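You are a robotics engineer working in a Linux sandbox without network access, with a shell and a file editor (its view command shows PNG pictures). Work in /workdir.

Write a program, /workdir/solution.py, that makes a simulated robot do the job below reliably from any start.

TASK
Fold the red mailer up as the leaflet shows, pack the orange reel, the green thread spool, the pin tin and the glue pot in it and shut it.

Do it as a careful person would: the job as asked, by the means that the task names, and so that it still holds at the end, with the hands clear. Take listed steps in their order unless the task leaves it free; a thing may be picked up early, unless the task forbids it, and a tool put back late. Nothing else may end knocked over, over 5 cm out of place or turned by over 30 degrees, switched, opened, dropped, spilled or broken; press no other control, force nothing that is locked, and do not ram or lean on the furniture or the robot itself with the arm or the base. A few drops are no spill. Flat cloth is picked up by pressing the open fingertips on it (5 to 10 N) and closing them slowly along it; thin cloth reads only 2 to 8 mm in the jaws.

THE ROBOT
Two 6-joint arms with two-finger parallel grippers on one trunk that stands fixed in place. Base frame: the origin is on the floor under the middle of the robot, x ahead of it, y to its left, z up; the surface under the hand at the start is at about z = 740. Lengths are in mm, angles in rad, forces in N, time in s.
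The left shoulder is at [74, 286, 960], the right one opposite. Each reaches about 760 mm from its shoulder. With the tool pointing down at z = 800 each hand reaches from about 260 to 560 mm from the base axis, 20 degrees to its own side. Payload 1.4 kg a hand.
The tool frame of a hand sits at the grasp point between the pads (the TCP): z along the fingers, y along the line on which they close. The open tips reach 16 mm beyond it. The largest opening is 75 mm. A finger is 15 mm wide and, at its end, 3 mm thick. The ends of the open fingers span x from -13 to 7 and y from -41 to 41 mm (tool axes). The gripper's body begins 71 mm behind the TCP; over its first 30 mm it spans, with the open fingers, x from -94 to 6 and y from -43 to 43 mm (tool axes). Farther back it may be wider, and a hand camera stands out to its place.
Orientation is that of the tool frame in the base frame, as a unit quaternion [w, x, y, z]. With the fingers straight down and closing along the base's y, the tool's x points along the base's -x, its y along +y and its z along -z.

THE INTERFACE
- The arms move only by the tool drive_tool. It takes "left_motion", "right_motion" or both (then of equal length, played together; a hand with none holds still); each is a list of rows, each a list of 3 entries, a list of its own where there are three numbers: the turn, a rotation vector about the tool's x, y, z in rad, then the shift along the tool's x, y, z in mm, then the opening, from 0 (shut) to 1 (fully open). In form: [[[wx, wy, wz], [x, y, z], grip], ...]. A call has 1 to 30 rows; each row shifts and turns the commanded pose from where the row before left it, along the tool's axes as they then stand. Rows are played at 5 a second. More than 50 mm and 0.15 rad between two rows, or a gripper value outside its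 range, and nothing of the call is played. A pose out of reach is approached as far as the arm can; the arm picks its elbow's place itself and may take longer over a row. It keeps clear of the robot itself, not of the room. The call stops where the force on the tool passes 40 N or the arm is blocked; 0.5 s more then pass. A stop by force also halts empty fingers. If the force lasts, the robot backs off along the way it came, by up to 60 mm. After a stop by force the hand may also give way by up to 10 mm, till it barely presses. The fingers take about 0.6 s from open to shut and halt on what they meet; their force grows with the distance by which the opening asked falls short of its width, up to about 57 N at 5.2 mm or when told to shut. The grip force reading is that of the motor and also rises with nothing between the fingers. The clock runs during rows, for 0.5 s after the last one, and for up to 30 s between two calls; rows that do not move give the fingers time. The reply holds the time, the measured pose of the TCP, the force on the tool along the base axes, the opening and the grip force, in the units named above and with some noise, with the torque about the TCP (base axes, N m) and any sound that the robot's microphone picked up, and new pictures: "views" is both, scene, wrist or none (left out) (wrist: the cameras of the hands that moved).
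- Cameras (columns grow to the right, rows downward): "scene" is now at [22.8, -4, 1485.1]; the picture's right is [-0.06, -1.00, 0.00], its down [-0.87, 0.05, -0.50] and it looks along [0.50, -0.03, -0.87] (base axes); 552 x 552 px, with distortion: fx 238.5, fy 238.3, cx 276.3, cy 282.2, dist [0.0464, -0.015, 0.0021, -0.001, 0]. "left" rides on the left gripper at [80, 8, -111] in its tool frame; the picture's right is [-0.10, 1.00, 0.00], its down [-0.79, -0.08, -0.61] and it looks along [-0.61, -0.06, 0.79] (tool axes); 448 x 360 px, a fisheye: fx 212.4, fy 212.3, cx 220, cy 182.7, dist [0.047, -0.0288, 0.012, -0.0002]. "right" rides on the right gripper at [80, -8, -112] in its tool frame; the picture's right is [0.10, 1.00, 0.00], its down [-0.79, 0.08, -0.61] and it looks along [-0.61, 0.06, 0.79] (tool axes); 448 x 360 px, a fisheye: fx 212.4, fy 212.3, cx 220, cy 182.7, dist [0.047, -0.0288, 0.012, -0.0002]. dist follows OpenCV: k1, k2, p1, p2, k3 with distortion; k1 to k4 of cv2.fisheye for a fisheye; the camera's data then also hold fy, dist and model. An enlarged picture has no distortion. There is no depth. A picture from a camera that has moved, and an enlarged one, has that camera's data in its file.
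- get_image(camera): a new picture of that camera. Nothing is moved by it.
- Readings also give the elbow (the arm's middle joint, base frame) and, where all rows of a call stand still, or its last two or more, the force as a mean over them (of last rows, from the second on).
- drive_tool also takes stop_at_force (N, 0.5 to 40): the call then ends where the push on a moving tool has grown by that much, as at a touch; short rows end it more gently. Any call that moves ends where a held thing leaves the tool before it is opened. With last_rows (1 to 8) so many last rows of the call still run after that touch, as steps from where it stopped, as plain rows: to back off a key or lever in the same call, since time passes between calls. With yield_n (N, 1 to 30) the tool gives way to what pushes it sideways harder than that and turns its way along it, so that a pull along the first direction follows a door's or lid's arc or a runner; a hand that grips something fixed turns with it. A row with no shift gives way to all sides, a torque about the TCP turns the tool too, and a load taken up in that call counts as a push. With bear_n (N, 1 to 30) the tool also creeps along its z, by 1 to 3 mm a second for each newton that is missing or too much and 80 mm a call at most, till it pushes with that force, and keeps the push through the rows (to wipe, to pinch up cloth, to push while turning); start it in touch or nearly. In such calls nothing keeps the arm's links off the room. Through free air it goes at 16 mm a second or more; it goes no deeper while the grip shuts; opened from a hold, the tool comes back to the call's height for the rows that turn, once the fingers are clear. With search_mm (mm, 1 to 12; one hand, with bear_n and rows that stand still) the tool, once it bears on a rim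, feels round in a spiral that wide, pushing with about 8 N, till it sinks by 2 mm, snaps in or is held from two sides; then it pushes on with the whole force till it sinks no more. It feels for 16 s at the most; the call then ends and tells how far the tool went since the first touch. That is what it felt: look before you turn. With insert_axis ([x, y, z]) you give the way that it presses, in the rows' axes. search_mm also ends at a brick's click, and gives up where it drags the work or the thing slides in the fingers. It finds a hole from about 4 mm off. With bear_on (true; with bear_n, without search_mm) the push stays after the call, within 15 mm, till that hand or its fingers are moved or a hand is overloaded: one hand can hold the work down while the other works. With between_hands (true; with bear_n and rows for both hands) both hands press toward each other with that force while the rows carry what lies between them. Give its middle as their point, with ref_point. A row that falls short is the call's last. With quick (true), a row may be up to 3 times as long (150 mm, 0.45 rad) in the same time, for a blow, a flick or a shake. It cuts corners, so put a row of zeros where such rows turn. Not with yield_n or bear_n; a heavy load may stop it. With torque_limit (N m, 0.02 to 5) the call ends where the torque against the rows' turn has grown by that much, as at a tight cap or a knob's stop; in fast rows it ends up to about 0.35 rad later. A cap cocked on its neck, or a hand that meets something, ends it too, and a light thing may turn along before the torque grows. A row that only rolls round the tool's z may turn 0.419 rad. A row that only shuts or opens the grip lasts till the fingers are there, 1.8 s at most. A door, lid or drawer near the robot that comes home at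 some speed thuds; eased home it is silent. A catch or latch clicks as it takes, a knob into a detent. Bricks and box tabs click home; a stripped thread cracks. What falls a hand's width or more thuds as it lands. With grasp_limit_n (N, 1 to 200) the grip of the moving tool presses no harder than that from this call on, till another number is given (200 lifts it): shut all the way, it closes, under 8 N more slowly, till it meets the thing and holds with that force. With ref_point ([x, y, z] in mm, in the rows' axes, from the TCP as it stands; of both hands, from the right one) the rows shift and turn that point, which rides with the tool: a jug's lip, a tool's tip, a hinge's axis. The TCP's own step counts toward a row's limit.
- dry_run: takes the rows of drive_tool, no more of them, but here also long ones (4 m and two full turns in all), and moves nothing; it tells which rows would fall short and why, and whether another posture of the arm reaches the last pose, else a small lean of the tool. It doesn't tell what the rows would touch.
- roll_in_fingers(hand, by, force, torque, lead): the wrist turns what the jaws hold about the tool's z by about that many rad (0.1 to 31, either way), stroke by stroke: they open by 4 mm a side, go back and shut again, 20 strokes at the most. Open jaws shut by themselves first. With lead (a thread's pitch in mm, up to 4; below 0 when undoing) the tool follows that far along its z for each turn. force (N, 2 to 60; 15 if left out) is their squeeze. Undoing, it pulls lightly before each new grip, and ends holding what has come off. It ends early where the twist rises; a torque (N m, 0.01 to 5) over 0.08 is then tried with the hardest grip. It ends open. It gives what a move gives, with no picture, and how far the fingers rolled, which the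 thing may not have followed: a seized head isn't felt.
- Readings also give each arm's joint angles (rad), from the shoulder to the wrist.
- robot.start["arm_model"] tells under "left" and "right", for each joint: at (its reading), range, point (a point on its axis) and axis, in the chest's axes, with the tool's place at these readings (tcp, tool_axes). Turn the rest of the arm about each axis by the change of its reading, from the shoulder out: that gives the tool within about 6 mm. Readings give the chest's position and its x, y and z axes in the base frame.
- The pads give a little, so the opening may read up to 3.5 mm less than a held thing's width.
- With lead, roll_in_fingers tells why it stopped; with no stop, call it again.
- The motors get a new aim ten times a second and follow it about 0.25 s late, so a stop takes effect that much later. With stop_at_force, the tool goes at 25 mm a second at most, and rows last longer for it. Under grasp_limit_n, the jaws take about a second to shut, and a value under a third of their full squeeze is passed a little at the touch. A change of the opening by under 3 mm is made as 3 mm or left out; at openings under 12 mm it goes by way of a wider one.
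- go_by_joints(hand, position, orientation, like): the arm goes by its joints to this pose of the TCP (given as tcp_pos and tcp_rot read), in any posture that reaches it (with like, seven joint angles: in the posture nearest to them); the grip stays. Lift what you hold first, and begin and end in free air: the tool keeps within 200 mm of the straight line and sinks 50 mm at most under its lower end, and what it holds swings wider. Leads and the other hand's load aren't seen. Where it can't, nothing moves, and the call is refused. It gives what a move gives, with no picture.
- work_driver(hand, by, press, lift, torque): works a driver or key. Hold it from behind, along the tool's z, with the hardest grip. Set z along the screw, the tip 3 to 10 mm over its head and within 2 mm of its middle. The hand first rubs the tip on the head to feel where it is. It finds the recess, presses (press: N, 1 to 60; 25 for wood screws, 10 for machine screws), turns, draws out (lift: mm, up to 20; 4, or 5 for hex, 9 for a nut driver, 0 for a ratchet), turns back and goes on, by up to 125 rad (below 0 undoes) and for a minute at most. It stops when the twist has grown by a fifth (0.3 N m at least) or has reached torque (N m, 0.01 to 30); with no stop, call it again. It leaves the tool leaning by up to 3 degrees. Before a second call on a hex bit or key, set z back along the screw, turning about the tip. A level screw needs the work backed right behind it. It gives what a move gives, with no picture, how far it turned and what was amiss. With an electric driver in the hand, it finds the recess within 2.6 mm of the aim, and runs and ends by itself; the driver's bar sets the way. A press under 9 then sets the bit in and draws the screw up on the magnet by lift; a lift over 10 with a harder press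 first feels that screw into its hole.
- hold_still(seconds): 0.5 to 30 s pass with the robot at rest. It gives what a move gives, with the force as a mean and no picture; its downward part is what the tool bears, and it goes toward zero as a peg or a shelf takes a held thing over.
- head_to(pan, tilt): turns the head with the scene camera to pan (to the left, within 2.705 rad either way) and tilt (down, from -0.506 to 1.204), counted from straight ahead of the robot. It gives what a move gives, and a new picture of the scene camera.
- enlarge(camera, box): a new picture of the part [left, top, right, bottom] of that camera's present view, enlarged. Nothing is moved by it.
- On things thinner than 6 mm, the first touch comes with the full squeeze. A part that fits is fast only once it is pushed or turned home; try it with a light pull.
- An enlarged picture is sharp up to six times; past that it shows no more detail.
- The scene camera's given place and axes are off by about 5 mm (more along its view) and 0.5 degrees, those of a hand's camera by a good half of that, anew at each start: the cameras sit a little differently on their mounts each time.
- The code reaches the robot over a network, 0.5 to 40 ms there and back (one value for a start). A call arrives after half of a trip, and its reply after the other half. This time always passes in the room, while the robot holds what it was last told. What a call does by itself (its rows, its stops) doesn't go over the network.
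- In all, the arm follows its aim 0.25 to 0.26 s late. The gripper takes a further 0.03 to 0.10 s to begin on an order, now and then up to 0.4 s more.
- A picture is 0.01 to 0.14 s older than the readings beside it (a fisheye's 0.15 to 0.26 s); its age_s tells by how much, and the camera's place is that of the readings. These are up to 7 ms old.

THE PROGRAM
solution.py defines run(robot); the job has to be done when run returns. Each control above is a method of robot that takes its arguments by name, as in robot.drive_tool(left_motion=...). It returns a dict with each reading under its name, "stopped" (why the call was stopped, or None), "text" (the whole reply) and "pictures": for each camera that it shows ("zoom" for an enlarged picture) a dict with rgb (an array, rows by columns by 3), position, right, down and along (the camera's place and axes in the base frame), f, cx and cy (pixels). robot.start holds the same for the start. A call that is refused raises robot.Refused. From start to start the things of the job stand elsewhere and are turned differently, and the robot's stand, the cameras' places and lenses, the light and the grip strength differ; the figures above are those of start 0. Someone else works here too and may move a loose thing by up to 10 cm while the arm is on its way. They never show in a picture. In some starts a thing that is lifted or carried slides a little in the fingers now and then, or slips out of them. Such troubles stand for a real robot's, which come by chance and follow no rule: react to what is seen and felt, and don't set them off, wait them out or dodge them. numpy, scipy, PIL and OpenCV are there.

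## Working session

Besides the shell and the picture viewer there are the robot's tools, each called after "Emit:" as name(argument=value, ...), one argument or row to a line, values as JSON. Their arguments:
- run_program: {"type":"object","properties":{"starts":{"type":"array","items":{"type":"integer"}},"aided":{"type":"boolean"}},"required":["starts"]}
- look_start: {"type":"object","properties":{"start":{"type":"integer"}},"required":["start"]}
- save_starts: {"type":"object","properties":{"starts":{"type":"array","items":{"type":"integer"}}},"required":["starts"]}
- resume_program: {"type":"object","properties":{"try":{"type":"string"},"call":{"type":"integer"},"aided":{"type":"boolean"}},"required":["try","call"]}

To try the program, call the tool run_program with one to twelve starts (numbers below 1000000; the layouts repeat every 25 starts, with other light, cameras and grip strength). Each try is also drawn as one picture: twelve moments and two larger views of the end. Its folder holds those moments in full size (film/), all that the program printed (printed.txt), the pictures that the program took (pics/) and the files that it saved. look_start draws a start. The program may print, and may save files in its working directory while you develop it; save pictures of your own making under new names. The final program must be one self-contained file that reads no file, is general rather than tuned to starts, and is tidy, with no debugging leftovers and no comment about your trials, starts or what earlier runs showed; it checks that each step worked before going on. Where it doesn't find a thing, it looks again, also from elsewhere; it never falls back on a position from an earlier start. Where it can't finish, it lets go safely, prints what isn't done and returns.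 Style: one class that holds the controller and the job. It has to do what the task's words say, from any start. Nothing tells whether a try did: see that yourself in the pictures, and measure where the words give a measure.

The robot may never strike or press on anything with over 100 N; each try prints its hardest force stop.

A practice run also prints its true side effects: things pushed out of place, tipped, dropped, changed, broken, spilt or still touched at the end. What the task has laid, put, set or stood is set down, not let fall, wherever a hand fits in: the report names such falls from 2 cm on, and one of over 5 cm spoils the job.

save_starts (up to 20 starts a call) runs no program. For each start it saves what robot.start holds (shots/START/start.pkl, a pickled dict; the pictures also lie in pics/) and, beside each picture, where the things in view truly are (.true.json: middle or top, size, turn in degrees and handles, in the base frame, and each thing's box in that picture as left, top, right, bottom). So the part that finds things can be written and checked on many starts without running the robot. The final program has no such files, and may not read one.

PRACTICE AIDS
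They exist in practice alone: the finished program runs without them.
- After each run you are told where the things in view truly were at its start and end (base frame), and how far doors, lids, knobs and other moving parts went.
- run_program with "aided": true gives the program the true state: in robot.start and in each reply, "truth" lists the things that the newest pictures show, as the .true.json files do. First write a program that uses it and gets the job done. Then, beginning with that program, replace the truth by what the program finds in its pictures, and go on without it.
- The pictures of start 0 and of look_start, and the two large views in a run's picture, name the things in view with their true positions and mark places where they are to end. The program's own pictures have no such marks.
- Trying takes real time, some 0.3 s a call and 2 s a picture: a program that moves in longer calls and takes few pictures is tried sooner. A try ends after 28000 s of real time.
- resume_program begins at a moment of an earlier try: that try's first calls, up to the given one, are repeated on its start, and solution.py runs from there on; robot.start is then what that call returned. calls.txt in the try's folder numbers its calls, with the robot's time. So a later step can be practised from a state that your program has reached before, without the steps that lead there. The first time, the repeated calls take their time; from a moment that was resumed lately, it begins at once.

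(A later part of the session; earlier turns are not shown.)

```bash
cd /workdir; cat src/20* src/25* src/80* src/99*
```

```text
def camera(picture):
    """A picture with its camera as the robot gives it."""
    left, _, right = np.linalg.svd(np.column_stack([picture['right'], picture['down'], picture['along']]))
    return SimpleNamespace(rgb=picture['rgb'], place=np.array(picture['position'], float), axes=left @ right,
                           focal=np.array([picture['f'], picture.get('fy', picture['f'])]),
                           centre=np.array([picture['cx'], picture['cy']]),
                           dist=picture.get('dist'), fisheye=picture.get('model') == 'fisheye')


def placed(view, place, axes):
    return SimpleNamespace(**{**vars(view), 'place': place, 'axes': axes})


def nudged(view, change):
    """The view with its camera shifted (mm) and turned (rad) along the base axes."""
    return placed(view, view.place + change[:3], turn(change[3:]) @ view.axes)


def project(view, points):
    local = (np.asarray(points, float) - view.place) @ view.axes
    if view.fisheye:
        radius = np.linalg.norm(local[..., :2], axis=-1, keepdims=True) + 1e-9
        angle = np.minimum(np.arctan2(radius, local[..., 2:]), 1.6)
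        flat = local[..., :2] / radius * angle * np.polyval([*view.dist[::-1], 1], angle ** 2)
    else:
        flat = local[..., :2] / np.maximum(local[..., 2:], 1)
        if view.dist is not None:
            k1, k2, p1, p2, k3 = view.dist
            square = (flat ** 2).sum(-1, keepdims=True)
            flat = flat * (np.polyval([k3, k2, k1, 1], square) + 2 * flat @ [[p2], [p1]]) + square * [p2, p1]
    return view.centre + view.focal * flat


def ray(view, pixels):
    """Directions in the base frame in which the pixels look."""
    flat = (np.asarray(pixels, float) - view.centre) / view.focal
    if view.fisheye:
        radius = angle = np.linalg.norm(flat, axis=-1, keepdims=True) + 1e-9
        for _ in range(6):
            angle = radius / np.polyval([*view.dist[::-1], 1], angle ** 2)
        return np.concatenate([flat / radius * np.sin(angle), np.cos(angle)], -1) @ view.axes.T
    for _ in range(1 if view.dist is None else 6):
        way = np.concatenate([flat, np.ones_like(flat[..., :1])], -1) @ view.axes.T
        flat = flat - (project(view, view.place + 100 * way) - pixels) / view.focal
    return way


def on_level(view, pixels, height):
    """The points at this height over the table that the pixels show."""
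    way = ray(view, pixels)
    return view.place + way * (TABLE + height - view.place[2]) / np.minimum(way[..., 2:], -1e-6)


def sample(image, pixels):
    return cv2.remap(image, pixels[..., 0].astype('f4'), pixels[..., 1].astype('f4'), cv2.INTER_LINEAR)


def colours(view):
    """Warmth (log red/green), yellowness (log green/blue) and lightness of each pixel, less those of the table."""
    red, green, blue = np.log(cv2.GaussianBlur(view.rgb.astype('f4'), (0, 0), 0.7) + 2).transpose(2, 0, 1)
    tones = np.dstack([red - green, green - blue, green])
    top = sample(tones, project(view, table_grid((460, 0), (180, 600), 5))).reshape(-1, 3)
    top = top[(top[:, 0] < 0.5) & (top[:, 1] > 0.12) & (top[:, 1] < 0.7) & (top[:, 2] > 3.5)]
    tones -= np.median(top, 0) if len(top) > 100 else np.array([0.13, 0.32, 4.8], 'f4')
    view.tones = tones
    view.card = tones[..., 0] - 0.5 * tones[..., 1] > 0.4
    view.bare = ~view.card & (tones[..., 1] > -0.13) & (tones[..., 2] > -0.9)
    view.table = cv2.inRange(tones, (-0.1, -0.08, -0.8), (0.12, 0.14, 0.5)) > 0
    return view


def card_outline(spacing=5.0):
    """Points along the edges of every panel, on both faces, each with a second point a little further along."""
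    edges = {}
    for name, (_, _, outline) in PANELS.items():
        pairs = []
        for first, second in zip(outline, np.roll(outline, -1, 0)):
            length = np.linalg.norm(second - first)
            way = (second - first) / length
            for distance in np.linspace(3, length - 3, int(length / spacing)) if length > 12 else []:
                pairs += [[[*(first + (distance + ahead) * way), z] for ahead in (0, 1)] for z in (0, CARD)]
        edges[name] = np.array(pairs)
    return edges


EDGES = card_outline()


def edge_points(pose, folds):
    return np.vstack([EDGES[name] @ axes.T + origin for name, (axes, origin) in panel_frames(pose, folds).items()])


def corners(pose, folds, heights=(0, CARD)):
    """The corners of each panel's faces in the base frame."""
    return [np.insert(PANELS[name][2], 2, z, 1) @ axes.T + origin
            for name, (axes, origin) in panel_frames(pose, folds).items() for z in heights]


def silhouette(view, pose, folds, scale=1.0):
    """The mailer as it would show in the view, drawn at the given scale."""
    mask = np.zeros([int(size * scale) for size in view.rgb.shape[:2]], 'u1')
    faces = corners(pose, folds)
    if view.fisheye:
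        faces = [np.linspace(face, np.roll(face, -1, 0), 6, False, axis=1).reshape(-1, 3) for face in faces]
    pixels = np.round(8 * (scale * (project(view, np.vstack(faces)) + 0.5) - 0.5)).astype('i4')
    for face in np.split(pixels, np.cumsum([len(face) for face in faces])[:-1]):
        cv2.fillPoly(mask, [face], 1, shift=3)
    return mask


def agreement(view, scale):
    """A function of a pose and folds: how much more card than bare table the mailer's silhouette covers."""
    evidence = cv2.resize(view.card.astype('f4') - view.bare, None, fx=scale, fy=scale, interpolation=cv2.INTER_AREA)
    return lambda pose, folds: (silhouette(view, pose, folds, scale) * evidence).sum()


def rim_points(view, pose, folds):
    """Which edge points lie on the silhouette's rim; their pixels and outward normals."""
    pairs = project(view, edge_points(pose, folds))
    pixels, along = pairs[:, 0], pairs[:, 1] - pairs[:, 0]
    normals = along[:, ::-1] * [1, -1] / (np.linalg.norm(along, axis=1, keepdims=True) + 1e-9)
    mask = silhouette(view, pose, folds).astype('f4')
    cover = sample(mask, pixels[:, None] + np.array([[-6], [-2.5], [2.5], [6]]) * normals[:, None])
    behind, ahead = cover[:, :2].mean(1), cover[:, 2:].mean(1)
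    normals *= np.sign(behind - ahead)[:, None]
    twin = np.arange(len(pixels)) ^ 1
    chosen = (np.abs(behind - ahead) > 0.95) & (((pixels - pixels[twin]) * normals).sum(1) >= 0)
    return chosen, pixels[chosen], normals[chosen]


def find_edges(view, pixels, normals, reach):
    """Where card turns to bare table along these normals, and along which of them it does."""
    steps = np.arange(-reach - 4, reach + 4.01, 0.5)
    lines = pixels[:, None] + steps[None, :, None] * normals[:, None]
    card, bare = sample(view.card.astype('f4'), lines), sample(view.bare.astype('f4'), lines)
    light = sample(np.exp(view.tones[..., 2]), lines)
    rise = np.maximum(light[:, 5:-3] - light[:, 3:-5], 0)
    score = rise * (card[:, :-8] > 0.5) * (bare[:, 8:] > 0.5) * np.exp(-0.5 * (steps[4:-4] / reach) ** 2)
    weight = rise ** 2 * (np.abs(np.arange(rise.shape[1]) - score.argmax(1)[:, None]) <= 3) + 1e-9
    return pixels + (weight @ steps[4:-4] / weight.sum(1))[:, None] * normals, score.max(1) > 0


def fit_rim(scene_of, spread, reaches):
    """Changes, each about its spread at most, that lay the mailer's rim on the picture's.

    scene_of(changes) gives the view, the pose and the folds. Also tells how many rim points fit, and their share.
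    """
    change = np.zeros(len(spread))
    for reach in reaches:
        view, pose, folds = scene_of(change)
        chosen, pixels, normals = rim_points(view, pose, folds)
        if len(pixels) == 0:
            return change, 0, 0.0
        edges, found = find_edges(view, pixels, normals, reach)

        def misfit(trial):
            view, pose, folds = scene_of(trial)
            offsets = (project(view, edge_points(pose, folds)[chosen, 0]) - edges) * normals
            return np.r_[offsets[found].sum(1), trial / spread]

        result = least_squares(misfit, change, loss='soft_l1', f_scale=max(0.5, reach / 8), x_scale=spread,
                               max_nfev=8)
        change = result.x
    close = (np.abs(result.fun[:-len(spread)]) < 1.5).sum()
    return change, close, close / max(found.sum(), 1)


def find_apex(view, guess):
    """The top of the dark fingertip near a pixel of an enlarged hand picture."""
    left, top = np.maximum(guess.astype(int) - 45, 0)
    patch = cv2.GaussianBlur(view.rgb[top:top + 100, left:left + 90, 0].astype('f4'), (0, 0), 0.8)
    dark, light = np.percentile(patch[-15:], 10), np.percentile(patch[:40], 15)
    finger = cv2.morphologyEx((patch < (dark + light) / 2).astype('u1'), cv2.MORPH_OPEN,
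                              cv2.getStructuringElement(cv2.MORPH_ELLIPSE, (5, 5)))
    _, labels, stats, _ = cv2.connectedComponentsWithStats(finger)
    if light < 1.4 * dark or len(stats) < 2:
        return None
    rows, columns = np.nonzero(labels == 1 + stats[1:, cv2.CC_STAT_AREA].argmax())
    return np.array([left + columns[rows <= rows.min() + 3].mean(), top + rows.min()]) if rows.min() > 2 else None


def cut_edges(view, pose, folds, name):
    """Pixels of those cut edges of a panel that face the camera."""
    axes, origin = panel_frames(pose, folds)[name]
    edges = EDGES[name] @ axes.T + origin
    middles = (edges[::2, 0] + edges[1::2, 0]) / 2
    outward, sight = np.cross(edges[::2, 1] - edges[::2, 0], axes[:, 2]), view.place - middles
    facing = (outward * sight).sum(1) / np.linalg.norm(sight, axis=1)
    return project(view, middles[facing > min(0.6, facing.max() - 0.1)])


def fold_angle(view, pose, folds, name, angles):
    """The angle at which a panel's pale cut edges and its outline best match the view, and how pale those edges are."""
    lines = cv2.morphologyEx(view.tones @ np.array([1, -0.5, 0], 'f4'), cv2.MORPH_BLACKHAT, np.ones((13, 13), 'u1'))
    states, agrees = [{**folds, name: angle} for angle in angles], agreement(view, 0.5)
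    pale = np.array([sample(lines, cut_edges(view, pose, state, name)[None]).mean() for state in states])
    overlap = np.array([agrees(pose, state) for state in states])
    best = np.argmax(pale + 40 * overlap / np.abs(overlap).max())
    return angles[best], pale[best]



def table_grid(middle, half, spacing, height=0.0):
    """Points of a level grid; its columns run along x and its rows along y."""
    x, y = (np.arange(centre - size, centre + size, spacing) for centre, size in zip(middle, half))
    return np.stack(np.meshgrid(x, y, [TABLE + height]), -1)[:, :, 0]


def laid_on(grid, view, mask):
    return (sample(mask.astype('f4'), project(view, grid)) > 0.5).astype('u1')


def shape_of(view, size, centre, yaw, whole):
    """The outline that a round or an oblong thing, or just its top's label, casts on the level of its middle."""
    angles = np.radians(np.arange(0, 360, 15))
    plan = np.column_stack([np.cos(angles), np.sin(angles), 0 * angles])
    plan = (plan if size[0] == size[1] else np.sign(plan.round(3))) * size * (0.5 if whole else 0.43)
    points = np.vstack([plan @ spin(yaw).T + centre + [0, 0, end * size[2] / 2] for end in (1, -1)[:1 + whole]])
    points -= view.place
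    return cv2.convexHull((view.place + points * (centre[2] - view.place[2]) / points[:, 2:])[:, :2].astype('f4'))


def likeness(first, second):
    shared = cv2.intersectConvexConvex(first, second)[0]
    return shared / (cv2.contourArea(first) + cv2.contourArea(second) - shared)


def centroid(polygon):
    moments = cv2.moments(polygon)
    return np.array([moments['m10'], moments['m01']]) / moments['m00']


def spot_item(view, item, middle, half, spacing):
    """The patch of an item's colour, lying on table or card, that is most like it: likeness, centre and yaw."""
    grid = table_grid(middle, half, spacing, item.size[2] / 2)
    mask = laid_on(grid, view, cv2.inRange(view.tones, item.least, item.most) * ~view.card > 0)
    mask = cv2.morphologyEx(mask, cv2.MORPH_OPEN, np.ones((3, 3), 'u1'))
    mask = cv2.morphologyEx(mask, cv2.MORPH_CLOSE, np.ones((2 * int(4.5 / spacing) + 1,) * 2, 'u1'))
    _, labels, stats, _ = cv2.connectedComponentsWithStats(mask)
    areas = stats[:, cv2.CC_STAT_AREA] * spacing ** 2
    ground = (view.table | view.card).astype('f4')
    found = [(0.0, None, 0.0)]
    for label in 1 + np.flatnonzero(np.abs(np.log(areas[1:] / (item.size[0] * item.size[1]))) < 1.4):
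        outline = cv2.convexHull(grid[labels == label][:, :2].astype('f4'))
        seen = np.r_[centroid(outline), grid[0, 0, 2]]
        around = np.concatenate([seen + scale * np.insert(outline - seen[:2], 2, 0, -1) for scale in (1.5, 1.8)])
        if areas[label] < 0.6 * cv2.contourArea(outline) or sample(ground, project(view, around)).mean() < 0.35:
            continue
        for whole in (True, False):
            centre = seen + [*(seen[:2] - centroid(shape_of(view, item.size, seen, 0, whole))), 0]
            found += [(likeness(outline, shape_of(view, item.size, centre, yaw, whole)) - 0.05 * (not whole), centre, yaw)
                      for yaw in ([0] if item.size[0] == item.size[1] else range(-90, 90, 2))]
    return max(found, key=lambda entry: entry[0])

    # ---------------------------------------------------------------- shutting

    def on_cover(self, panel, lid, flap, distance):
        """A point (ahead, up) of the lid's or the flap's outer face, that far past their crease; its inward normal."""
        axes, origin = panel_frames([0, 0, 0], {**self.folds, 'back': 90, 'lid': lid, 'flap': flap})[panel]
        return (axes @ [0, 225.2 + distance, -2] + origin - [0, 0, TABLE])[1:], axes[1:, 2]

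    def at_cover(self, point, tilt, opening, push, finger=-1, out=0):
        """A waypoint for the right hand's lower (-1) or upper (1) fingertip, coming from the front."""
        return self.beside('right', out, point[1], tilt, opening, finger, ahead=point[0], roll=-90, veer=62,
                           forward=push[0], lift=push[1])

    def backstop(self, out=0, ahead=64, force=0.0):
        """A waypoint for the left hand behind the back wall."""
        return self.beside('left', out, 40, 55 - out / 12, ahead=ahead, veer=out / 7 - 5, forward=-force)

    def tuck_flap(self):
        """Fold the flap and swing the lid down with one fingertip, till the flap is in behind the front wall."""
        def on_edge(lid, flap, press=0.0, off=0.0):
            tilt = 80 - max(lid, ajar)
            cos, sin = np.cos(np.radians(tilt + 3)), np.sin(np.radians(tilt + 3))
            point = self.on_cover('flap', max(lid, ajar), flap, 52.8)[0] + [13 * sin - off * cos, 13 * cos + off * sin - 1.6]
            return self.at_cover(point, tilt, 62, [press * cos, -press * sin])

        def on_face(lid, flap, opening=62, drive=0.0):
            point, normal = self.on_cover('flap', max(lid, ajar), flap, 37)
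            return self.at_cover(point, 81 - 1.04 * max(lid, ajar), opening,
                                 (3.8 + drive / 3) * normal + drive * normal[::-1] * [1, -1])

        def astride(lid, flap):
            (lower, inward), (upper, down) = self.on_cover('flap', lid, flap, 37), self.on_cover('lid', lid, flap, -22)
            level, rise = (upper - lower) * [1.13, 1]
            return self.at_cover(lower, np.degrees(np.arctan2(rise, level)), np.hypot(level, rise),
                                 4.6 * inward + 2.6 * down)

        self.swing(rest=0, left=self.backstop(150, 80))
        self.move(rest=0, left=self.backstop(0, 73))
        self.follow('left', [self.backstop(0, ahead) for ahead in (69, 66, 64)])
        self.where('left', 'stop' + self.told())  #DBG
        ajar, flap = min(self.folds['lid'] + self.folds['back'] - 90, 46), self.folds['flap']
        self.swing(rest=0, right=self.aside('right', on_edge(ajar, flap, off=40)))
        self.move(rest=0, right=on_edge(ajar, flap, off=40))
        self.follow('right', [on_edge(ajar, flap, off=14), on_edge(ajar, flap, off=8)])
        self.move(4, right=[on_edge(ajar, flap + 2, 2)] + [on_edge(lid, fold, 3.5) for lid, fold in
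                                                           ((0, 42), (1, 58), (3, 76)) if fold > flap + 5])
        self.where('right', 'edge' + self.told())  #DBG
        lead, shift = np.zeros(3), np.zeros(3)
        for goal in ([on_face(lid, 82) for lid in (10, 22, 34)]
                     + [on_face(43, 86), on_face(44, 100, 56, 0.8), on_face(44, 114, 47, 1.6)]
                     + [astride(51, 115), astride(58, 114), astride(64, 112), astride(71, 108)]):
            force = max(0, goal.push[0] - 1.2)
            self.move(5, right=self.altered(goal, lead + shift, push=goal.push), left=self.backstop(force=force))
            shift = np.maximum(self.fingertip('left') - self.backstop().point, 0) * [1, 0, 0]
            lead = np.clip(lead + 0.5 * (goal.point + shift - self.fingertip('right', goal.finger)), -12, 12)
            self.where('right', f'{goal.opening:.0f}' + self.told())  #DBG
        self.peek()  #DBG

    def press_lid(self):
        """Swing the lower finger clear of the front wall and press the lid home under the upper one."""
        def on_lid(lid, press):
            point, normal = self.on_cover('lid', lid, 90, -22)
            return self.at_cover(point, 36, 64, press * normal, 1, -12)

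        self.move(4, right=on_lid(72, 3), left=self.altered(self.arms['left'].goal, (4, 0, 0)))
        self.where('right', self.told())  #DBG
        self.move(3, right=[on_lid(80, 3.5), on_lid(88, 4), on_lid(90, 9)])
        self.where('right', self.told())  #DBG
        self.move(4, rest=0, right=[on_lid(90, 0), self.altered(on_lid(90, 0), (-5, 0, 25))])
        self.move(15, rest=0, right=self.altered(on_lid(90, 0), (-10, -200, 90)),
                  left=[self.backstop(0, 73), self.backstop(170, 74)])
        self.stand_back()

    def shut(self):
        """Shut the lid, with its wings inside the side walls and its flap inside the front wall."""
        if self.folds['lid'] < 20:
            self.carry()
            self.survey({'lid': 10, 'flap': 20})
        self.tuck_flap()
        self.press_lid()
        self.folds.update(lid=90, flap=90)

    def is_shut(self):
        """Look from above and from the side how far the lid and its flap are folded."""
        self.survey({'lid': 50})
        pose = self.pose
        self.swing(rest=2, right=self.beside('right', 160, 95, 45, OPEN, ahead=45, veer=0))
        self.fit_mailer(self.hand_view('right'), {'lid': 50, 'flap': 45})
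        self.pose = pose
        self.stand_back('right')
        return self.folds['lid'] > 84

    # ---------------------------------------------------------------- the job

    def achieve(self, act, check):
        """Take a step till it has worked, standing back after each setback. A step without a check checks itself."""
        for _ in range(4):
            try:
                try:
                    act()
                    if not check:
                        return True
                except Setback as setback:
                    print('Setback:', setback)
                    self.log('== SETBACK', setback); self.peek('==')  #DBG
                    self.retreat()
                if check and check():
                    return True
                self.log('== failed', self.told())  #DBG
            except Setback as setback:
                print('Setback:', setback)
                self.log('== SETBACK2', setback)  #DBG
                self.retreat()
            if globals().get('ONCE'): break  #DBG
        return False

    def steps(self):
        """The steps of the job: what each does, how, and how it is checked."""
        steps = [('finding the mailer', self.calibrate, None),
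                 ('making room for it', self.clear_lane, None),
                 ('creasing the tuck flap', self.lift_flap, self.flap_is_up),
                 ('raising the front and back walls', self.raise_walls, self.walls_are_up)]
        for what, act, check in (('turning in the {} ears', self.turn_ears, self.ears_are_in),
                                 ('rolling the {} side', self.roll_side, self.side_is_fast),
                                 ('folding the {} wing', self.turn_wing, self.wing_is_in)):
            steps += [(what.format(hand), partial(act, hand), partial(check, hand)) for hand in HANDS[::-1]]
        steps += [(f'packing the {item.name}', partial(self.pack, item), None) for item in self.items]
        return steps + [('shutting the lid', self.shut, self.is_shut)]

    def run(self):
        steps = self.steps()
        names = 'cal lane flap walls ears1 ears side1 sides wing1 wings tin reel pot spool shut'.split()  #DBG
        for index, (_, act, check) in enumerate(steps):
            if hasattr(self, 'stage') and index <= names.index(self.stage): continue  #DBG
            if not self.achieve(act, check):
                print('Not done:', ', '.join(step[0] for step in steps[index:]))
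                return
            self.stage = names[index]; self.log('==', self.stage, self.told()); self.checkpoint(self.stage)  #DBG
            if self.stage == globals().get('LAST'): return  #DBG
        print('The mailer is folded, packed and shut.')


def run(robot):
    if 'STATE' in globals(): j = MailerPacker(robot); j.restore(); return j.run()  #DBG
    MailerPacker(robot).run()
```

```bash
cd /workdir; cat src/40* src/50*
```

```text
    # ---------------------------------------------------------------- seeing

    def at(self, point):
        """A point of the box frame in the base frame."""
        return on_table(self.pose, point)

    def overview(self):
        self.head = camera(self.call('get_image', camera='scene')['pictures']['scene'])
        return colours(nudged(self.head, self.head_error))

    def close_up(self, points, margin=20):
        """An enlarged picture from the head that takes in these points."""
        pixels = project(nudged(self.head, self.head_error), points)
        half = min(np.ptp(pixels, axis=0).max() / 2 + margin, 270)
        middle = np.clip((pixels.min(0) + pixels.max(0)) / 2, half, len(self.head.rgb) - half)
        box = [int(value) for value in (*(middle - half), *(middle + half))]
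        picture = self.call('enlarge', camera='scene', box=box)['pictures']['zoom']
        return colours(nudged(camera(picture), self.head_error))

    def find_mailer(self):
        """Find the mailer anywhere on the table."""
        view = self.overview()
        grid = table_grid((480, 0), (420, 700), 4, CARD)
        _, labels, stats, _ = cv2.connectedComponentsWithStats(laid_on(grid, view, view.card))
        if stats[1:, cv2.CC_STAT_AREA].max(initial=0) < 800:
            raise Setback('the mailer is not to be seen')
        middle = grid[labels == 1 + stats[1:, cv2.CC_STAT_AREA].argmax()].mean(0)
        poses = [np.r_[(place - spin(yaw) @ MIDDLE)[:2], yaw] for yaw in range(-180, 180, 8)
                 for place in table_grid(middle[:2], (50, 50), 24).reshape(-1, 3)]
        self.pose = max(poses, key=partial(agreement(view, 0.5), folds=self.folds))

    def align_head(self):
        """Correct the head camera so that its last picture shows the flat blank where it is known to lie."""
        change, count, share = fit_rim(lambda trial: (nudged(self.view, trial), self.pose, FLAT),
                                       np.array([8, 8, 8, 0.01, 0.01, 0.01]), (20, 10, 6, 4, 3))
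        self.log('head', change[:3], np.degrees(change[3:]), count, round(share, 2))  #DBG
        if count < 120 or share < 0.85:
            raise Setback('the blank does not show clearly from the head')
        self.head_error = self.head_error + change

    def fit_mailer(self, view, loose):
        """Fit the mailer's pose, and the folds of the loose panels within their given ranges, to a view.

        Tells which share of the mailer the view then belies.
        """
        ranges, agrees = np.array([50, 50, 25, *loose.values()], float), agreement(view, 0.25)

        def state(change):
            folds = {**self.folds, **{name: self.folds[name] + part for name, part in zip(loose, change[3:])}}
            return self.pose + change[:3], folds

        def overlap(change):
            return agrees(*state(change)) - 10 * ((change / ranges) ** 2).sum()

        rough = np.zeros(len(ranges))
        for size in (1.0, 1.0, 0.4, 0.4, 0.15):
            for step in np.diag(ranges) * size / 5:
                rough = max((rough + count * step for count in range(-5, 6)), key=overlap)
        fine, count, share = fit_rim(lambda change: (view, *state(rough + change)), ranges / 5, (10, 6, 4, 3))
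        self.pose, self.folds = state(rough + fine)
        self.pose[2] = wrap(self.pose[2])
        self.view = view
        mask = silhouette(view, self.pose, self.folds) > 0
        belied = (view.bare[mask].sum() + 1) / ((view.card | view.bare)[mask].sum() + 1)
        self.log('survey', self.pose, {k: round(float(self.folds[k])) for k in loose}, count, round(share, 2), round(belied, 3), self.told(loose))  #DBG
        return belied

    def survey(self, loose=None):
        """Look where the mailer is now and how far the loose panels are folded; search for it if it is gone."""
        for look in range(4):
            before = self.pose
            belied = self.fit_mailer(self.close_up(np.vstack(corners(self.pose, self.folds)), 30), loose or {})
            if belied < 0.3 and not off_by(self.pose, before, (30, 30, 12)):
                return
            if belied >= 0.3 and look < 3:
                self.find_mailer()
        raise Setback('the mailer cannot be made out')

    def choose(self, *guesses):
        """Take on that one of several guesses at some folds which a new picture bears out best; tells its number."""
        states = [{**self.folds, **guess} for guess in guesses]
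        view = self.close_up(np.vstack([face for folds in states for face in corners(self.pose, folds)]), 30)
        best = np.argmax([agreement(view, 1)(self.pose, folds) for folds in states])
        self.log('choose', best, [int(agreement(view, 1)(self.pose, folds)) for folds in states], self.told())  #DBG
        self.folds = states[best]
        return best

    def gauge(self, name, least, most):
        """Measure one fold in the last view of the mailer; tells whether its cut edge showed."""
        self.folds[name], pale = fold_angle(self.view, self.pose, self.folds, name, np.arange(least, most, 1.5))
        self.log('gauge', name, self.folds[name], round(pale, 2))  #DBG
        return pale > 0.2

    def make_sure(self, tolerance=(9, 9, 4)):
        """Make sure that the mailer still lies where the hands are heading for."""
        before = self.pose
        self.survey()
        if off_by(self.pose, before, tolerance):
            raise Setback('the mailer has moved')

    def told(self, names=()):  #DBG
        m = self.truth.get('red mailer')  #DBG
        return '' if not m else f"| true {m['centre'][:2]} {m['yaw']} t{m['tilt']} " + ' '.join(f"{''.join(w[0] + ('' if w[0] not in 'fl' else w[1]) for w in t['name'].split()[2:])}={t['now']:.0f}" for t in self.reply.get('truth') or [] if 'now' in t and abs(t['now']) > 1.5 and not any(w in t['name'] for w in getattr(self, 'mute', ())))  #DBG

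    # ---------------------------------------------------------------- calibrating

    def viewpoint(self, hand, place, heading, tilt):
        """A goal at this place and lean, rolled so that the hand's camera sees the blank."""
        def merit(goal):
            sight = self.at([0, 50, 0]) - goal.point - goal.tool @ [80, 0, -127]
            return goal.tool @ [-0.45, 0, 0.89] @ sight / np.linalg.norm(sight) - 9 * (self.posture(hand, goal)[1] < 0.2)

        return max((stop(place, pointing(heading, tilt, roll)) for roll in range(-180, 180, 10)), key=merit)

    def hand_view(self, hand, picture=None):
        """A picture from a hand, with its camera where it truly is."""
        arm = self.arms[hand]
        view = on_hand(camera(picture or self.call('get_image', camera=hand)['pictures'][hand]), arm.read, arm.model)
        tcp, tool = self.true_pose(hand)
        return colours(placed(view, tcp + tool @ view.place, tool @ view.axes))

    def sight_fingertips(self, hand):
        """The rays along which the hand's camera sees its open fingertips, in the tool frame as it is given."""
        picture = self.call('enlarge', camera=hand, box=[140, 110, 300, 240])['pictures']['zoom']
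        view = on_hand(camera(picture), self.arms[hand].read, arm_model(hand, np.zeros(18)))
        apexes = [find_apex(view, project(view, APEX * [1, finger, 1])) for finger in (1, -1)]
        if all(apex is not None for apex in apexes):
            return view.place, ray(view, apexes) / np.linalg.norm(ray(view, apexes), axis=1, keepdims=True)

    def sight_blank(self, hand):
        """Where the hand's camera is, going by the blank in its picture."""
        arm = self.arms[hand]
        picture = self.call('get_image', camera=hand)['pictures'][hand]
        view = self.hand_view(hand, picture)
        fits = [fit_rim(lambda trial: (nudged(view, trial), self.pose, FLAT), np.repeat([15, 0.1], 3), reaches)
                for reaches in ((36, 26, 16, 10, 6, 4, 3), (12, 8, 5, 3))]
        change, count, share = max(fits, key=lambda fit: fit[1] * fit[2])
        if share < 0.95 or count < 120: self.log('sight', hand, change[:3], np.degrees(change[3:]), count, round(share, 2))  #DBG
        if count > 70 and share > 0.92 and np.linalg.norm(change[:3]) < 45:
            seen = nudged(view, change)
            return SimpleNamespace(q=arm.q, way=arm.way, weight=torques(hand, arm.q)[0], read=arm.read,
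                                   given=camera(picture), place=seen.place, axes=seen.axes)

    def fit_arms(self, sights, tips):
        """Fit both arms, their cameras' mounts and the blank's pose to what the hands have seen."""
        spread = np.r_[ARM_SPREAD, ARM_SPREAD, 8, 8, 0.7]
        pivot = self.at([0, 0, 0])

        def misfit(figures):
            parts, blank = [figures / spread], spin(figures[38])
            for hand, own in zip(HANDS, np.split(figures[:36], 2)):
                model = arm_model(hand, own)
                for place, rays in tips[hand]:
                    offsets = APEX * [[1, 1, 1], [1, -1, 1]] - place - model.mount_shift
                    parts.append(np.cross(offsets, rays @ model.mount_turn.T).ravel() / 0.25)
                for sight in sights[hand]:
                    tcp, tool = true_pose(hand, model, sight.q, sight.way, sight.weight)
                    mount = on_hand(sight.given, sight.read, model)
                    seen_tool = blank @ sight.axes @ mount.axes.T
                    seen_tcp = pivot + blank @ (sight.place - pivot) + [*figures[36:38], 0] - seen_tool @ mount.place
                    parts += [seen_tcp - tcp, 200 * between(tool, seen_tool)]
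            return np.concatenate(parts)

        result = least_squares(misfit, np.zeros(39), loss='soft_l1', f_scale=2, x_scale=spread, max_nfev=12)
        for hand, own in zip(HANDS, np.split(result.x[:36], 2)):
            self.arms[hand].model = arm_model(hand, own)
            self.take_over(hand)
        self.figures = result.x  #DBG
        return result.x[36:], np.percentile(np.abs(result.fun[39:]), 85)

    def calibrate(self):
        """Find the flat blank, and learn the errors of both arms and of all cameras from pictures of it."""
        self.call('head_to', pan=0, tilt=1.0)
        self.stand_back()
        self.find_mailer()
        self.survey()
        self.align_head()
        sights, tips = {hand: [] for hand in HANDS}, {hand: [] for hand in HANDS}
        for hand in HANDS:
            side, earlier = SIDE[hand], []
            toward = min(share * side * self.at(MIDDLE)[1] for share in (0.4, 0.8))
            for index, (x, y, z, heading, tilt) in enumerate(VIEWPOINTS):
                place = [x, side * (y + toward), TABLE + z]
                self.swing(rest=2, **{hand: self.viewpoint(hand, place, side * heading, tilt)})
                sights[hand] += filter(None, [self.sight_blank(hand)])
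                for seen in [] if tips[hand] else filter(None, [self.sight_fingertips(hand)]):
                    tips[hand] = [tip for other in earlier if np.abs(seen[1] - other[1]).max() < 0.004
                                  for tip in (seen, other)]
                    earlier.append(seen)
                if index in (0, 2) and sights[hand]:
                    self.fit_arms(sights, tips)
            self.swing(**{hand: self.parked(hand)})
        if min(map(len, sights.values())) < 5 or not all(tips.values()):
            raise Setback('the hands see too little of the blank')
        before = self.pose
        self.make_sure((1.5, 1.5, 1))
        correction, error = self.fit_arms(sights, tips)
        self.pose = before + correction
        for k in (0, 18): self.log('arm', np.degrees(self.figures[k:k + 6]), self.figures[k + 6:k + 9], np.degrees(self.figures[k + 9:k + 12]), self.figures[k + 12:k + 15])  #DBG
        self.log('calibrated', self.pose, 'error', round(error, 2))  #DBG
        self.align_head()
        if error > 2.5:
            raise Setback('the pictures from the hands do not agree')

    # ---------------------------------------------------------------- placing the hands

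    def reaching(self, hand, point, least_tilt, **options):
        """A waypoint with the hand leaning away from its shoulder, no more than its reach calls for."""
        heading = np.degrees(np.arctan2(point[1] - 300 * SIDE[hand], point[0] - 60))
        for tilt in range(least_tilt, 56, 2):
            goal = stop(point, pointing(heading, tilt), **options)
            if self.posture(hand, goal)[1] > 0.1:
                break
        return goal

    @staticmethod
    def altered(goal, shift=(0, 0, 0), **changes):
        return stop(**{**vars(goal), 'point': goal.point + shift, 'push': (0, 0, 0), **changes})

    def drawn_back(self, goal, by):
        return self.altered(goal, [0, 0, 25] - by * goal.tool[:, 2])

    def land(self, over=100, check=True, **goals):
        """Bring hands down on their goals, fingers first, gently, and let them push as the goals ask."""
        self.swing(rest=0, **{hand: self.drawn_back(goal, over) for hand, goal in goals.items()})
        self.move(15, rest=0, **{hand: self.altered(goal, (0, 0, 12)) for hand, goal in goals.items()})
        if check:
            self.make_sure()
        self.move(4, **{hand: [self.altered(goal), goal] for hand, goal in goals.items()})

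    def rise(self, *hands, by=100):
        """Ease off and draw hands back, up and out of the work."""
        self.move(10, rest=0, **{hand: self.altered(self.arms[hand].goal, (0, 0, 6)) for hand in hands})
        self.move(22, rest=0, **{hand: self.drawn_back(self.arms[hand].goal, by) for hand in hands})

    def stand_back(self, *hands):
        self.swing(**{hand: self.parked(hand) for hand in hands or HANDS})

    def aside(self, hand, goal):
        """A waypoint level with a goal, but out at the hand's own side of the mailer."""
        return self.altered(goal, (0, SIDE[hand] * max(0, 230 + SIDE[hand] * (self.pose[1] - goal.point[1])), 0))

    def withdraw(self, hand):
        """Take a hand out of the box and stand back with it."""
        self.rise(hand, by=80)
        self.move(rest=0, **{hand: self.aside(hand, self.arms[hand].goal)})
        self.stand_back(hand)

    def retreat(self):
        """After a setback: set down what is held, let go and stand back with both hands."""
        for hand in HANDS * 3:
            arm = self.arms[hand]
            try:
                if self.load and self.load.hand == hand:
                    self.put_back()
                if np.linalg.norm(self.fingertip(hand) - self.parked(hand).point) > 30:
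                    if arm.width > 1:
                        self.grip(hand, OPEN)
                    self.withdraw(hand)
            except Setback:
                self.log('!! in retreat')  #DBG
                continue

    def where(self, hand, tag=''):  #DBG
        a = self.arms[hand]; B = spin(self.pose[2]).T; p = self.fingertip(hand, a.goal.finger)  #DBG
        self.log(tag, hand[0], B @ (p - self.at([0, 0, 0])), 'e', B @ (p - a.goal.point), 'F', B @ a.force, 'w', a.width, *(['dq', np.round(1000 * (a.q - a.asked)).astype(int)] if np.linalg.norm(p - a.goal.point) > 9 else []))  #DBG

    def checkpoint(self, name):  #DBG
        state = {k: v for k, v in vars(self).items() if k not in ('robot', 'logfile', 'view', 'reply', 'trace')}  #DBG
        state['head'] = SimpleNamespace(**{**vars(self.head), 'rgb': np.zeros((len(self.head.rgb), 1, 1), 'u1')})  #DBG
        pickle.dump(state, open(f'ck_{name}.pkl', 'wb'))  #DBG

    def restore(self):  #DBG
        import base64, zlib  #DBG
        vars(self).update(pickle.loads(zlib.decompress(base64.b64decode(STATE)))); self.read(self.robot.start); [setattr(a, 'adrift', False) for a in self.arms.values() if not hasattr(a, 'adrift')]  #DBG

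    def peek(self, tag=''):  #DBG
        self.close_up(np.vstack(corners(self.pose, self.folds)), 10); self.log(tag, self.told())  #DBG

    # ---------------------------------------------------------------- sliding the flat blank

    def rub(self, press=3.0, **ways):
        """Slide fingertips over the table through goals, aiming further each time by what they fell short."""
        leads = {hand: np.zeros(3) for hand in ways}
        for goals in zip(*ways.values()):
            aims = {}
            for hand, goal in zip(ways, goals):
                way = (goal.point - self.fingertip(hand, goal.finger)) * [1, 1, 0]
                aims[hand] = self.altered(goal, leads[hand], push=0.8 * press * way / (np.linalg.norm(way) + 3) - [0, 0, press])
            self.move(10, **aims)
            for hand, goal in zip(ways, goals):
                lead = leads[hand] + 0.6 * (goal.point - self.fingertip(hand, goal.finger)) * [1, 1, 0]
                leads[hand] = lead / max(1, np.linalg.norm(lead) / 30)

    def caging(self, cage, poses):
        """The hands' waypoints before and in a cage's notches, for as many poses as suit the arms, and their ease."""
        ways, ease = {hand: [] for hand in HANDS}, 1.0
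        seats = cage[:, 0] + 4 * (cage[::-1, 0] - cage[:, 0]) / np.linalg.norm(cage[0, 0] - cage[1, 0])
        for pose, places in [(poses[0], cage[:, 1])] + [(pose, seats) for pose in poses]:
            goals = [self.reaching(hand, on_table(pose, place), 10, opening=0) for hand, place in zip(HANDS, places)]
            margin = min(min(self.posture(hand, goal)[1], -goal.tool[2, 2] - 0.7,
                             (goal.point[0] - self.table_edge) / 250) for hand, goal in zip(HANDS, goals))
            if margin < 0.1 or goals[0].point[1] - goals[1].point[1] < 165:
                break
            ease = min(ease, margin, (goals[0].point[1] - goals[1].point[1]) / 1000)
            for hand, goal in zip(HANDS, goals):
                ways[hand].append(goal)
        return ways, ease

    def slide_blank(self):
        """Slide and turn the flat blank to where it is creased, in strokes, caged between a fingertip of each hand."""
        failed, used, planned = [], None, self.pose
        for stroke in range(7):
            self.survey()
            if not off_by(self.pose, LID_RIGHT, np.multiply((16, 22, 5), 1 + stroke / 6)):
                return
            if off_by(self.pose, planned, (10, 10, 4)):
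                failed.append(used)
            poses = slide_way(self.pose, LID_RIGHT)
            plans = [self.caging(cage, poses) for cage in CAGES]
            used = np.argmax([max(len(ways['left']) - 2, 0) / 9 ** failed.count(number) + ease / 1000
                              for number, (ways, ease) in enumerate(plans)])
            cage, (ways, ease) = CAGES[used], plans[used]
            count = len(ways['left']) - 1
            self.log('cage', cage[:, 0, :2].tolist(), count, len(poses), ease, poses[count - 1])  #DBG
            if count < 2:
                break
            self.land(**{hand: self.altered(way[0], push=(0, 0, -3)) for hand, way in ways.items()})
            self.rub(**{hand: way[1:] + 2 * way[-1:] for hand, way in ways.items()})
            self.pose = planned = poses[count - 1]
            self.peek()  #DBG
            self.move(6, rest=0, **{hand: self.reaching(hand, self.at(notch[1]), 10, opening=0)
                                    for hand, notch in zip(HANDS, cage)})
            self.rise(*HANDS)
            self.stand_back()
        raise Setback('the blank does not come into place')
```

```bash
cd /workdir; grep -n "== " runs/092_start225/log.txt | cut -c1-200; ls runs/092_start225; cat runs/092_start225/printed.txt
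```

```text
10:#45 == cal | true [451.0, -97.0] -70.0 t0 
47:#116 == lane | true [451.0, -97.0] -70.0 t0 
60:#165 == flap | true [392.0, 35.0] -180.0 t0 tfl=21
83:#216 == walls | true [395.0, 21.0] 179.0 t0 
119:#289 == ears1 | true [410.0, -3.0] -90.0 t0 lefre=-19
147:#339 == ears | true [410.0, -4.0] -90.0 t0 
208:#447 == side1 | true [412.0, -5.0] -88.0 t0 
259:#536 == sides | true [411.0, -11.0] -91.0 t0 
268:#567 == wing1 | true [412.0, -11.0] -91.0 t0 
276:#591 == SETBACK stopped in row 8 (right hand): the force on the tool passed its limit at 40 N (the readings are from after the stop); the commanded pose is now the measured one
277:#592 == | true [416.0, -27.0] -95.0 t0 leliw=52 bw=91 frw=90 riw=91 lewt=89 row=90 rbe=90 rfre=90 rwt=89 lebe=90
279:#603 == failed | true [413.0, -32.0] -94.0 t0 rwt=88 rliw=92 rfre=90 row=90
292:#644 == wings | true [408.0, -1.0] -90.0 t0 
301:#655 == SETBACK stopped in row 4 (right hand): the held thing left the tool; the commanded pose is now the measured one
302:#656 == | true [408.0, -1.0] -90.0 t0 rbe=90 row=90 rwt=88 riw=91 rfre=90 rliw=92 bw=89 frw=90 tfl=17
303:#661 == failed | true [408.0, -1.0] -90.0 t0 
311:#670 == SETBACK the grip missed the pin tin
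312:#671 == | true [408.0, -1.0] -90.0 t0 rbe=90 row=90 rwt=88 riw=91 rfre=90 rliw=92 bw=89 frw=90
313:#676 == failed | true [408.0, -1.0] -90.0 t0 
339:#733 == tin | true [423.0, -6.0] -85.0 t0 
373:#813 == reel | true [412.0, -12.0] -91.0 t0 
399:#869 == pot | true [410.0, -1.0] -89.0 t0 
405:#874 == SETBACK the green thread spool is no longer where it was
406:#875 == | true [410.0, -1.0] -89.0 t0 lewt=88 leow=90 lefre=90 leiw=91 lebe=90 leliw=92 frw=90 bw=90
407:#880 == failed | true [410.0, -1.0] -89.0 t0 
421:#901 == spool | true [410.0, -1.0] -89.0 t0 
448:#943 == SETBACK2 stopped in row 18 (right hand): the arm was blocked; the commanded pose is now the measured one
476:#983 == SETBACK2 stopped in row 18 (right hand): the arm was blocked; the commanded pose is now the measured one
491:#997 == SETBACK a hand fell short of its way
492:#998 == | true [340.0, -119.0] -49.0 t0 bw=91 li=35 lebe=90 leiw=91 leliw=92 lewt=88 leow=90 rbe=90 riw=90 rliw=88
502:#1014 == SETBACK2 stopped in row 18 (right hand): the arm was blocked; the commanded pose is now the measured one
548:#1041 == SETBACK a hand fell short of its way
549:#1042 == | true [336.0, -122.0] -49.0 t0 bw=91 li=35 lebe=90 leiw=91 lewt=88 leliw=92 leow=90 rbe=90 riw=90 lefre=90
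559:#1058 == SETBACK2 stopped in row 18 (right hand): the arm was blocked; the commanded pose is now the measured one
calls.txt
ck_cal.pkl
ck_ears.pkl
ck_ears1.pkl
ck_flap.pkl
ck_lane.pkl
ck_pot.pkl
ck_reel.pkl
ck_side1.pkl
ck_sides.pkl
ck_spool.pkl
ck_tin.pkl
ck_walls.pkl
ck_wing1.pkl
ck_wings.pkl
film
film.png
log.txt
pics
printed.txt
solution.py
Setback: stopped in row 8 (right hand): the force on the tool passed its limit at 40 N (the readings are from after the stop); the commanded pose is now the measured one
Setback: stopped in row 4 (right hand): the held thing left the tool; the commanded pose is now the measured one
Setback: the grip missed the pin tin
Setback: the green thread spool is no longer where it was
Setback: stopped in row 18 (right hand): the arm was blocked; the commanded pose is now the measured one
Setback: stopped in row 18 (right hand): the arm was blocked; the commanded pose is now the measured one
Setback: a hand fell short of its way
Setback: stopped in row 18 (right hand): the arm was blocked; the commanded pose is now the measured one
Setback: a hand fell short of its way
Setback: stopped in row 18 (right hand): the arm was blocked; the commanded pose is now the measured one
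Not done: shutting the lid
```

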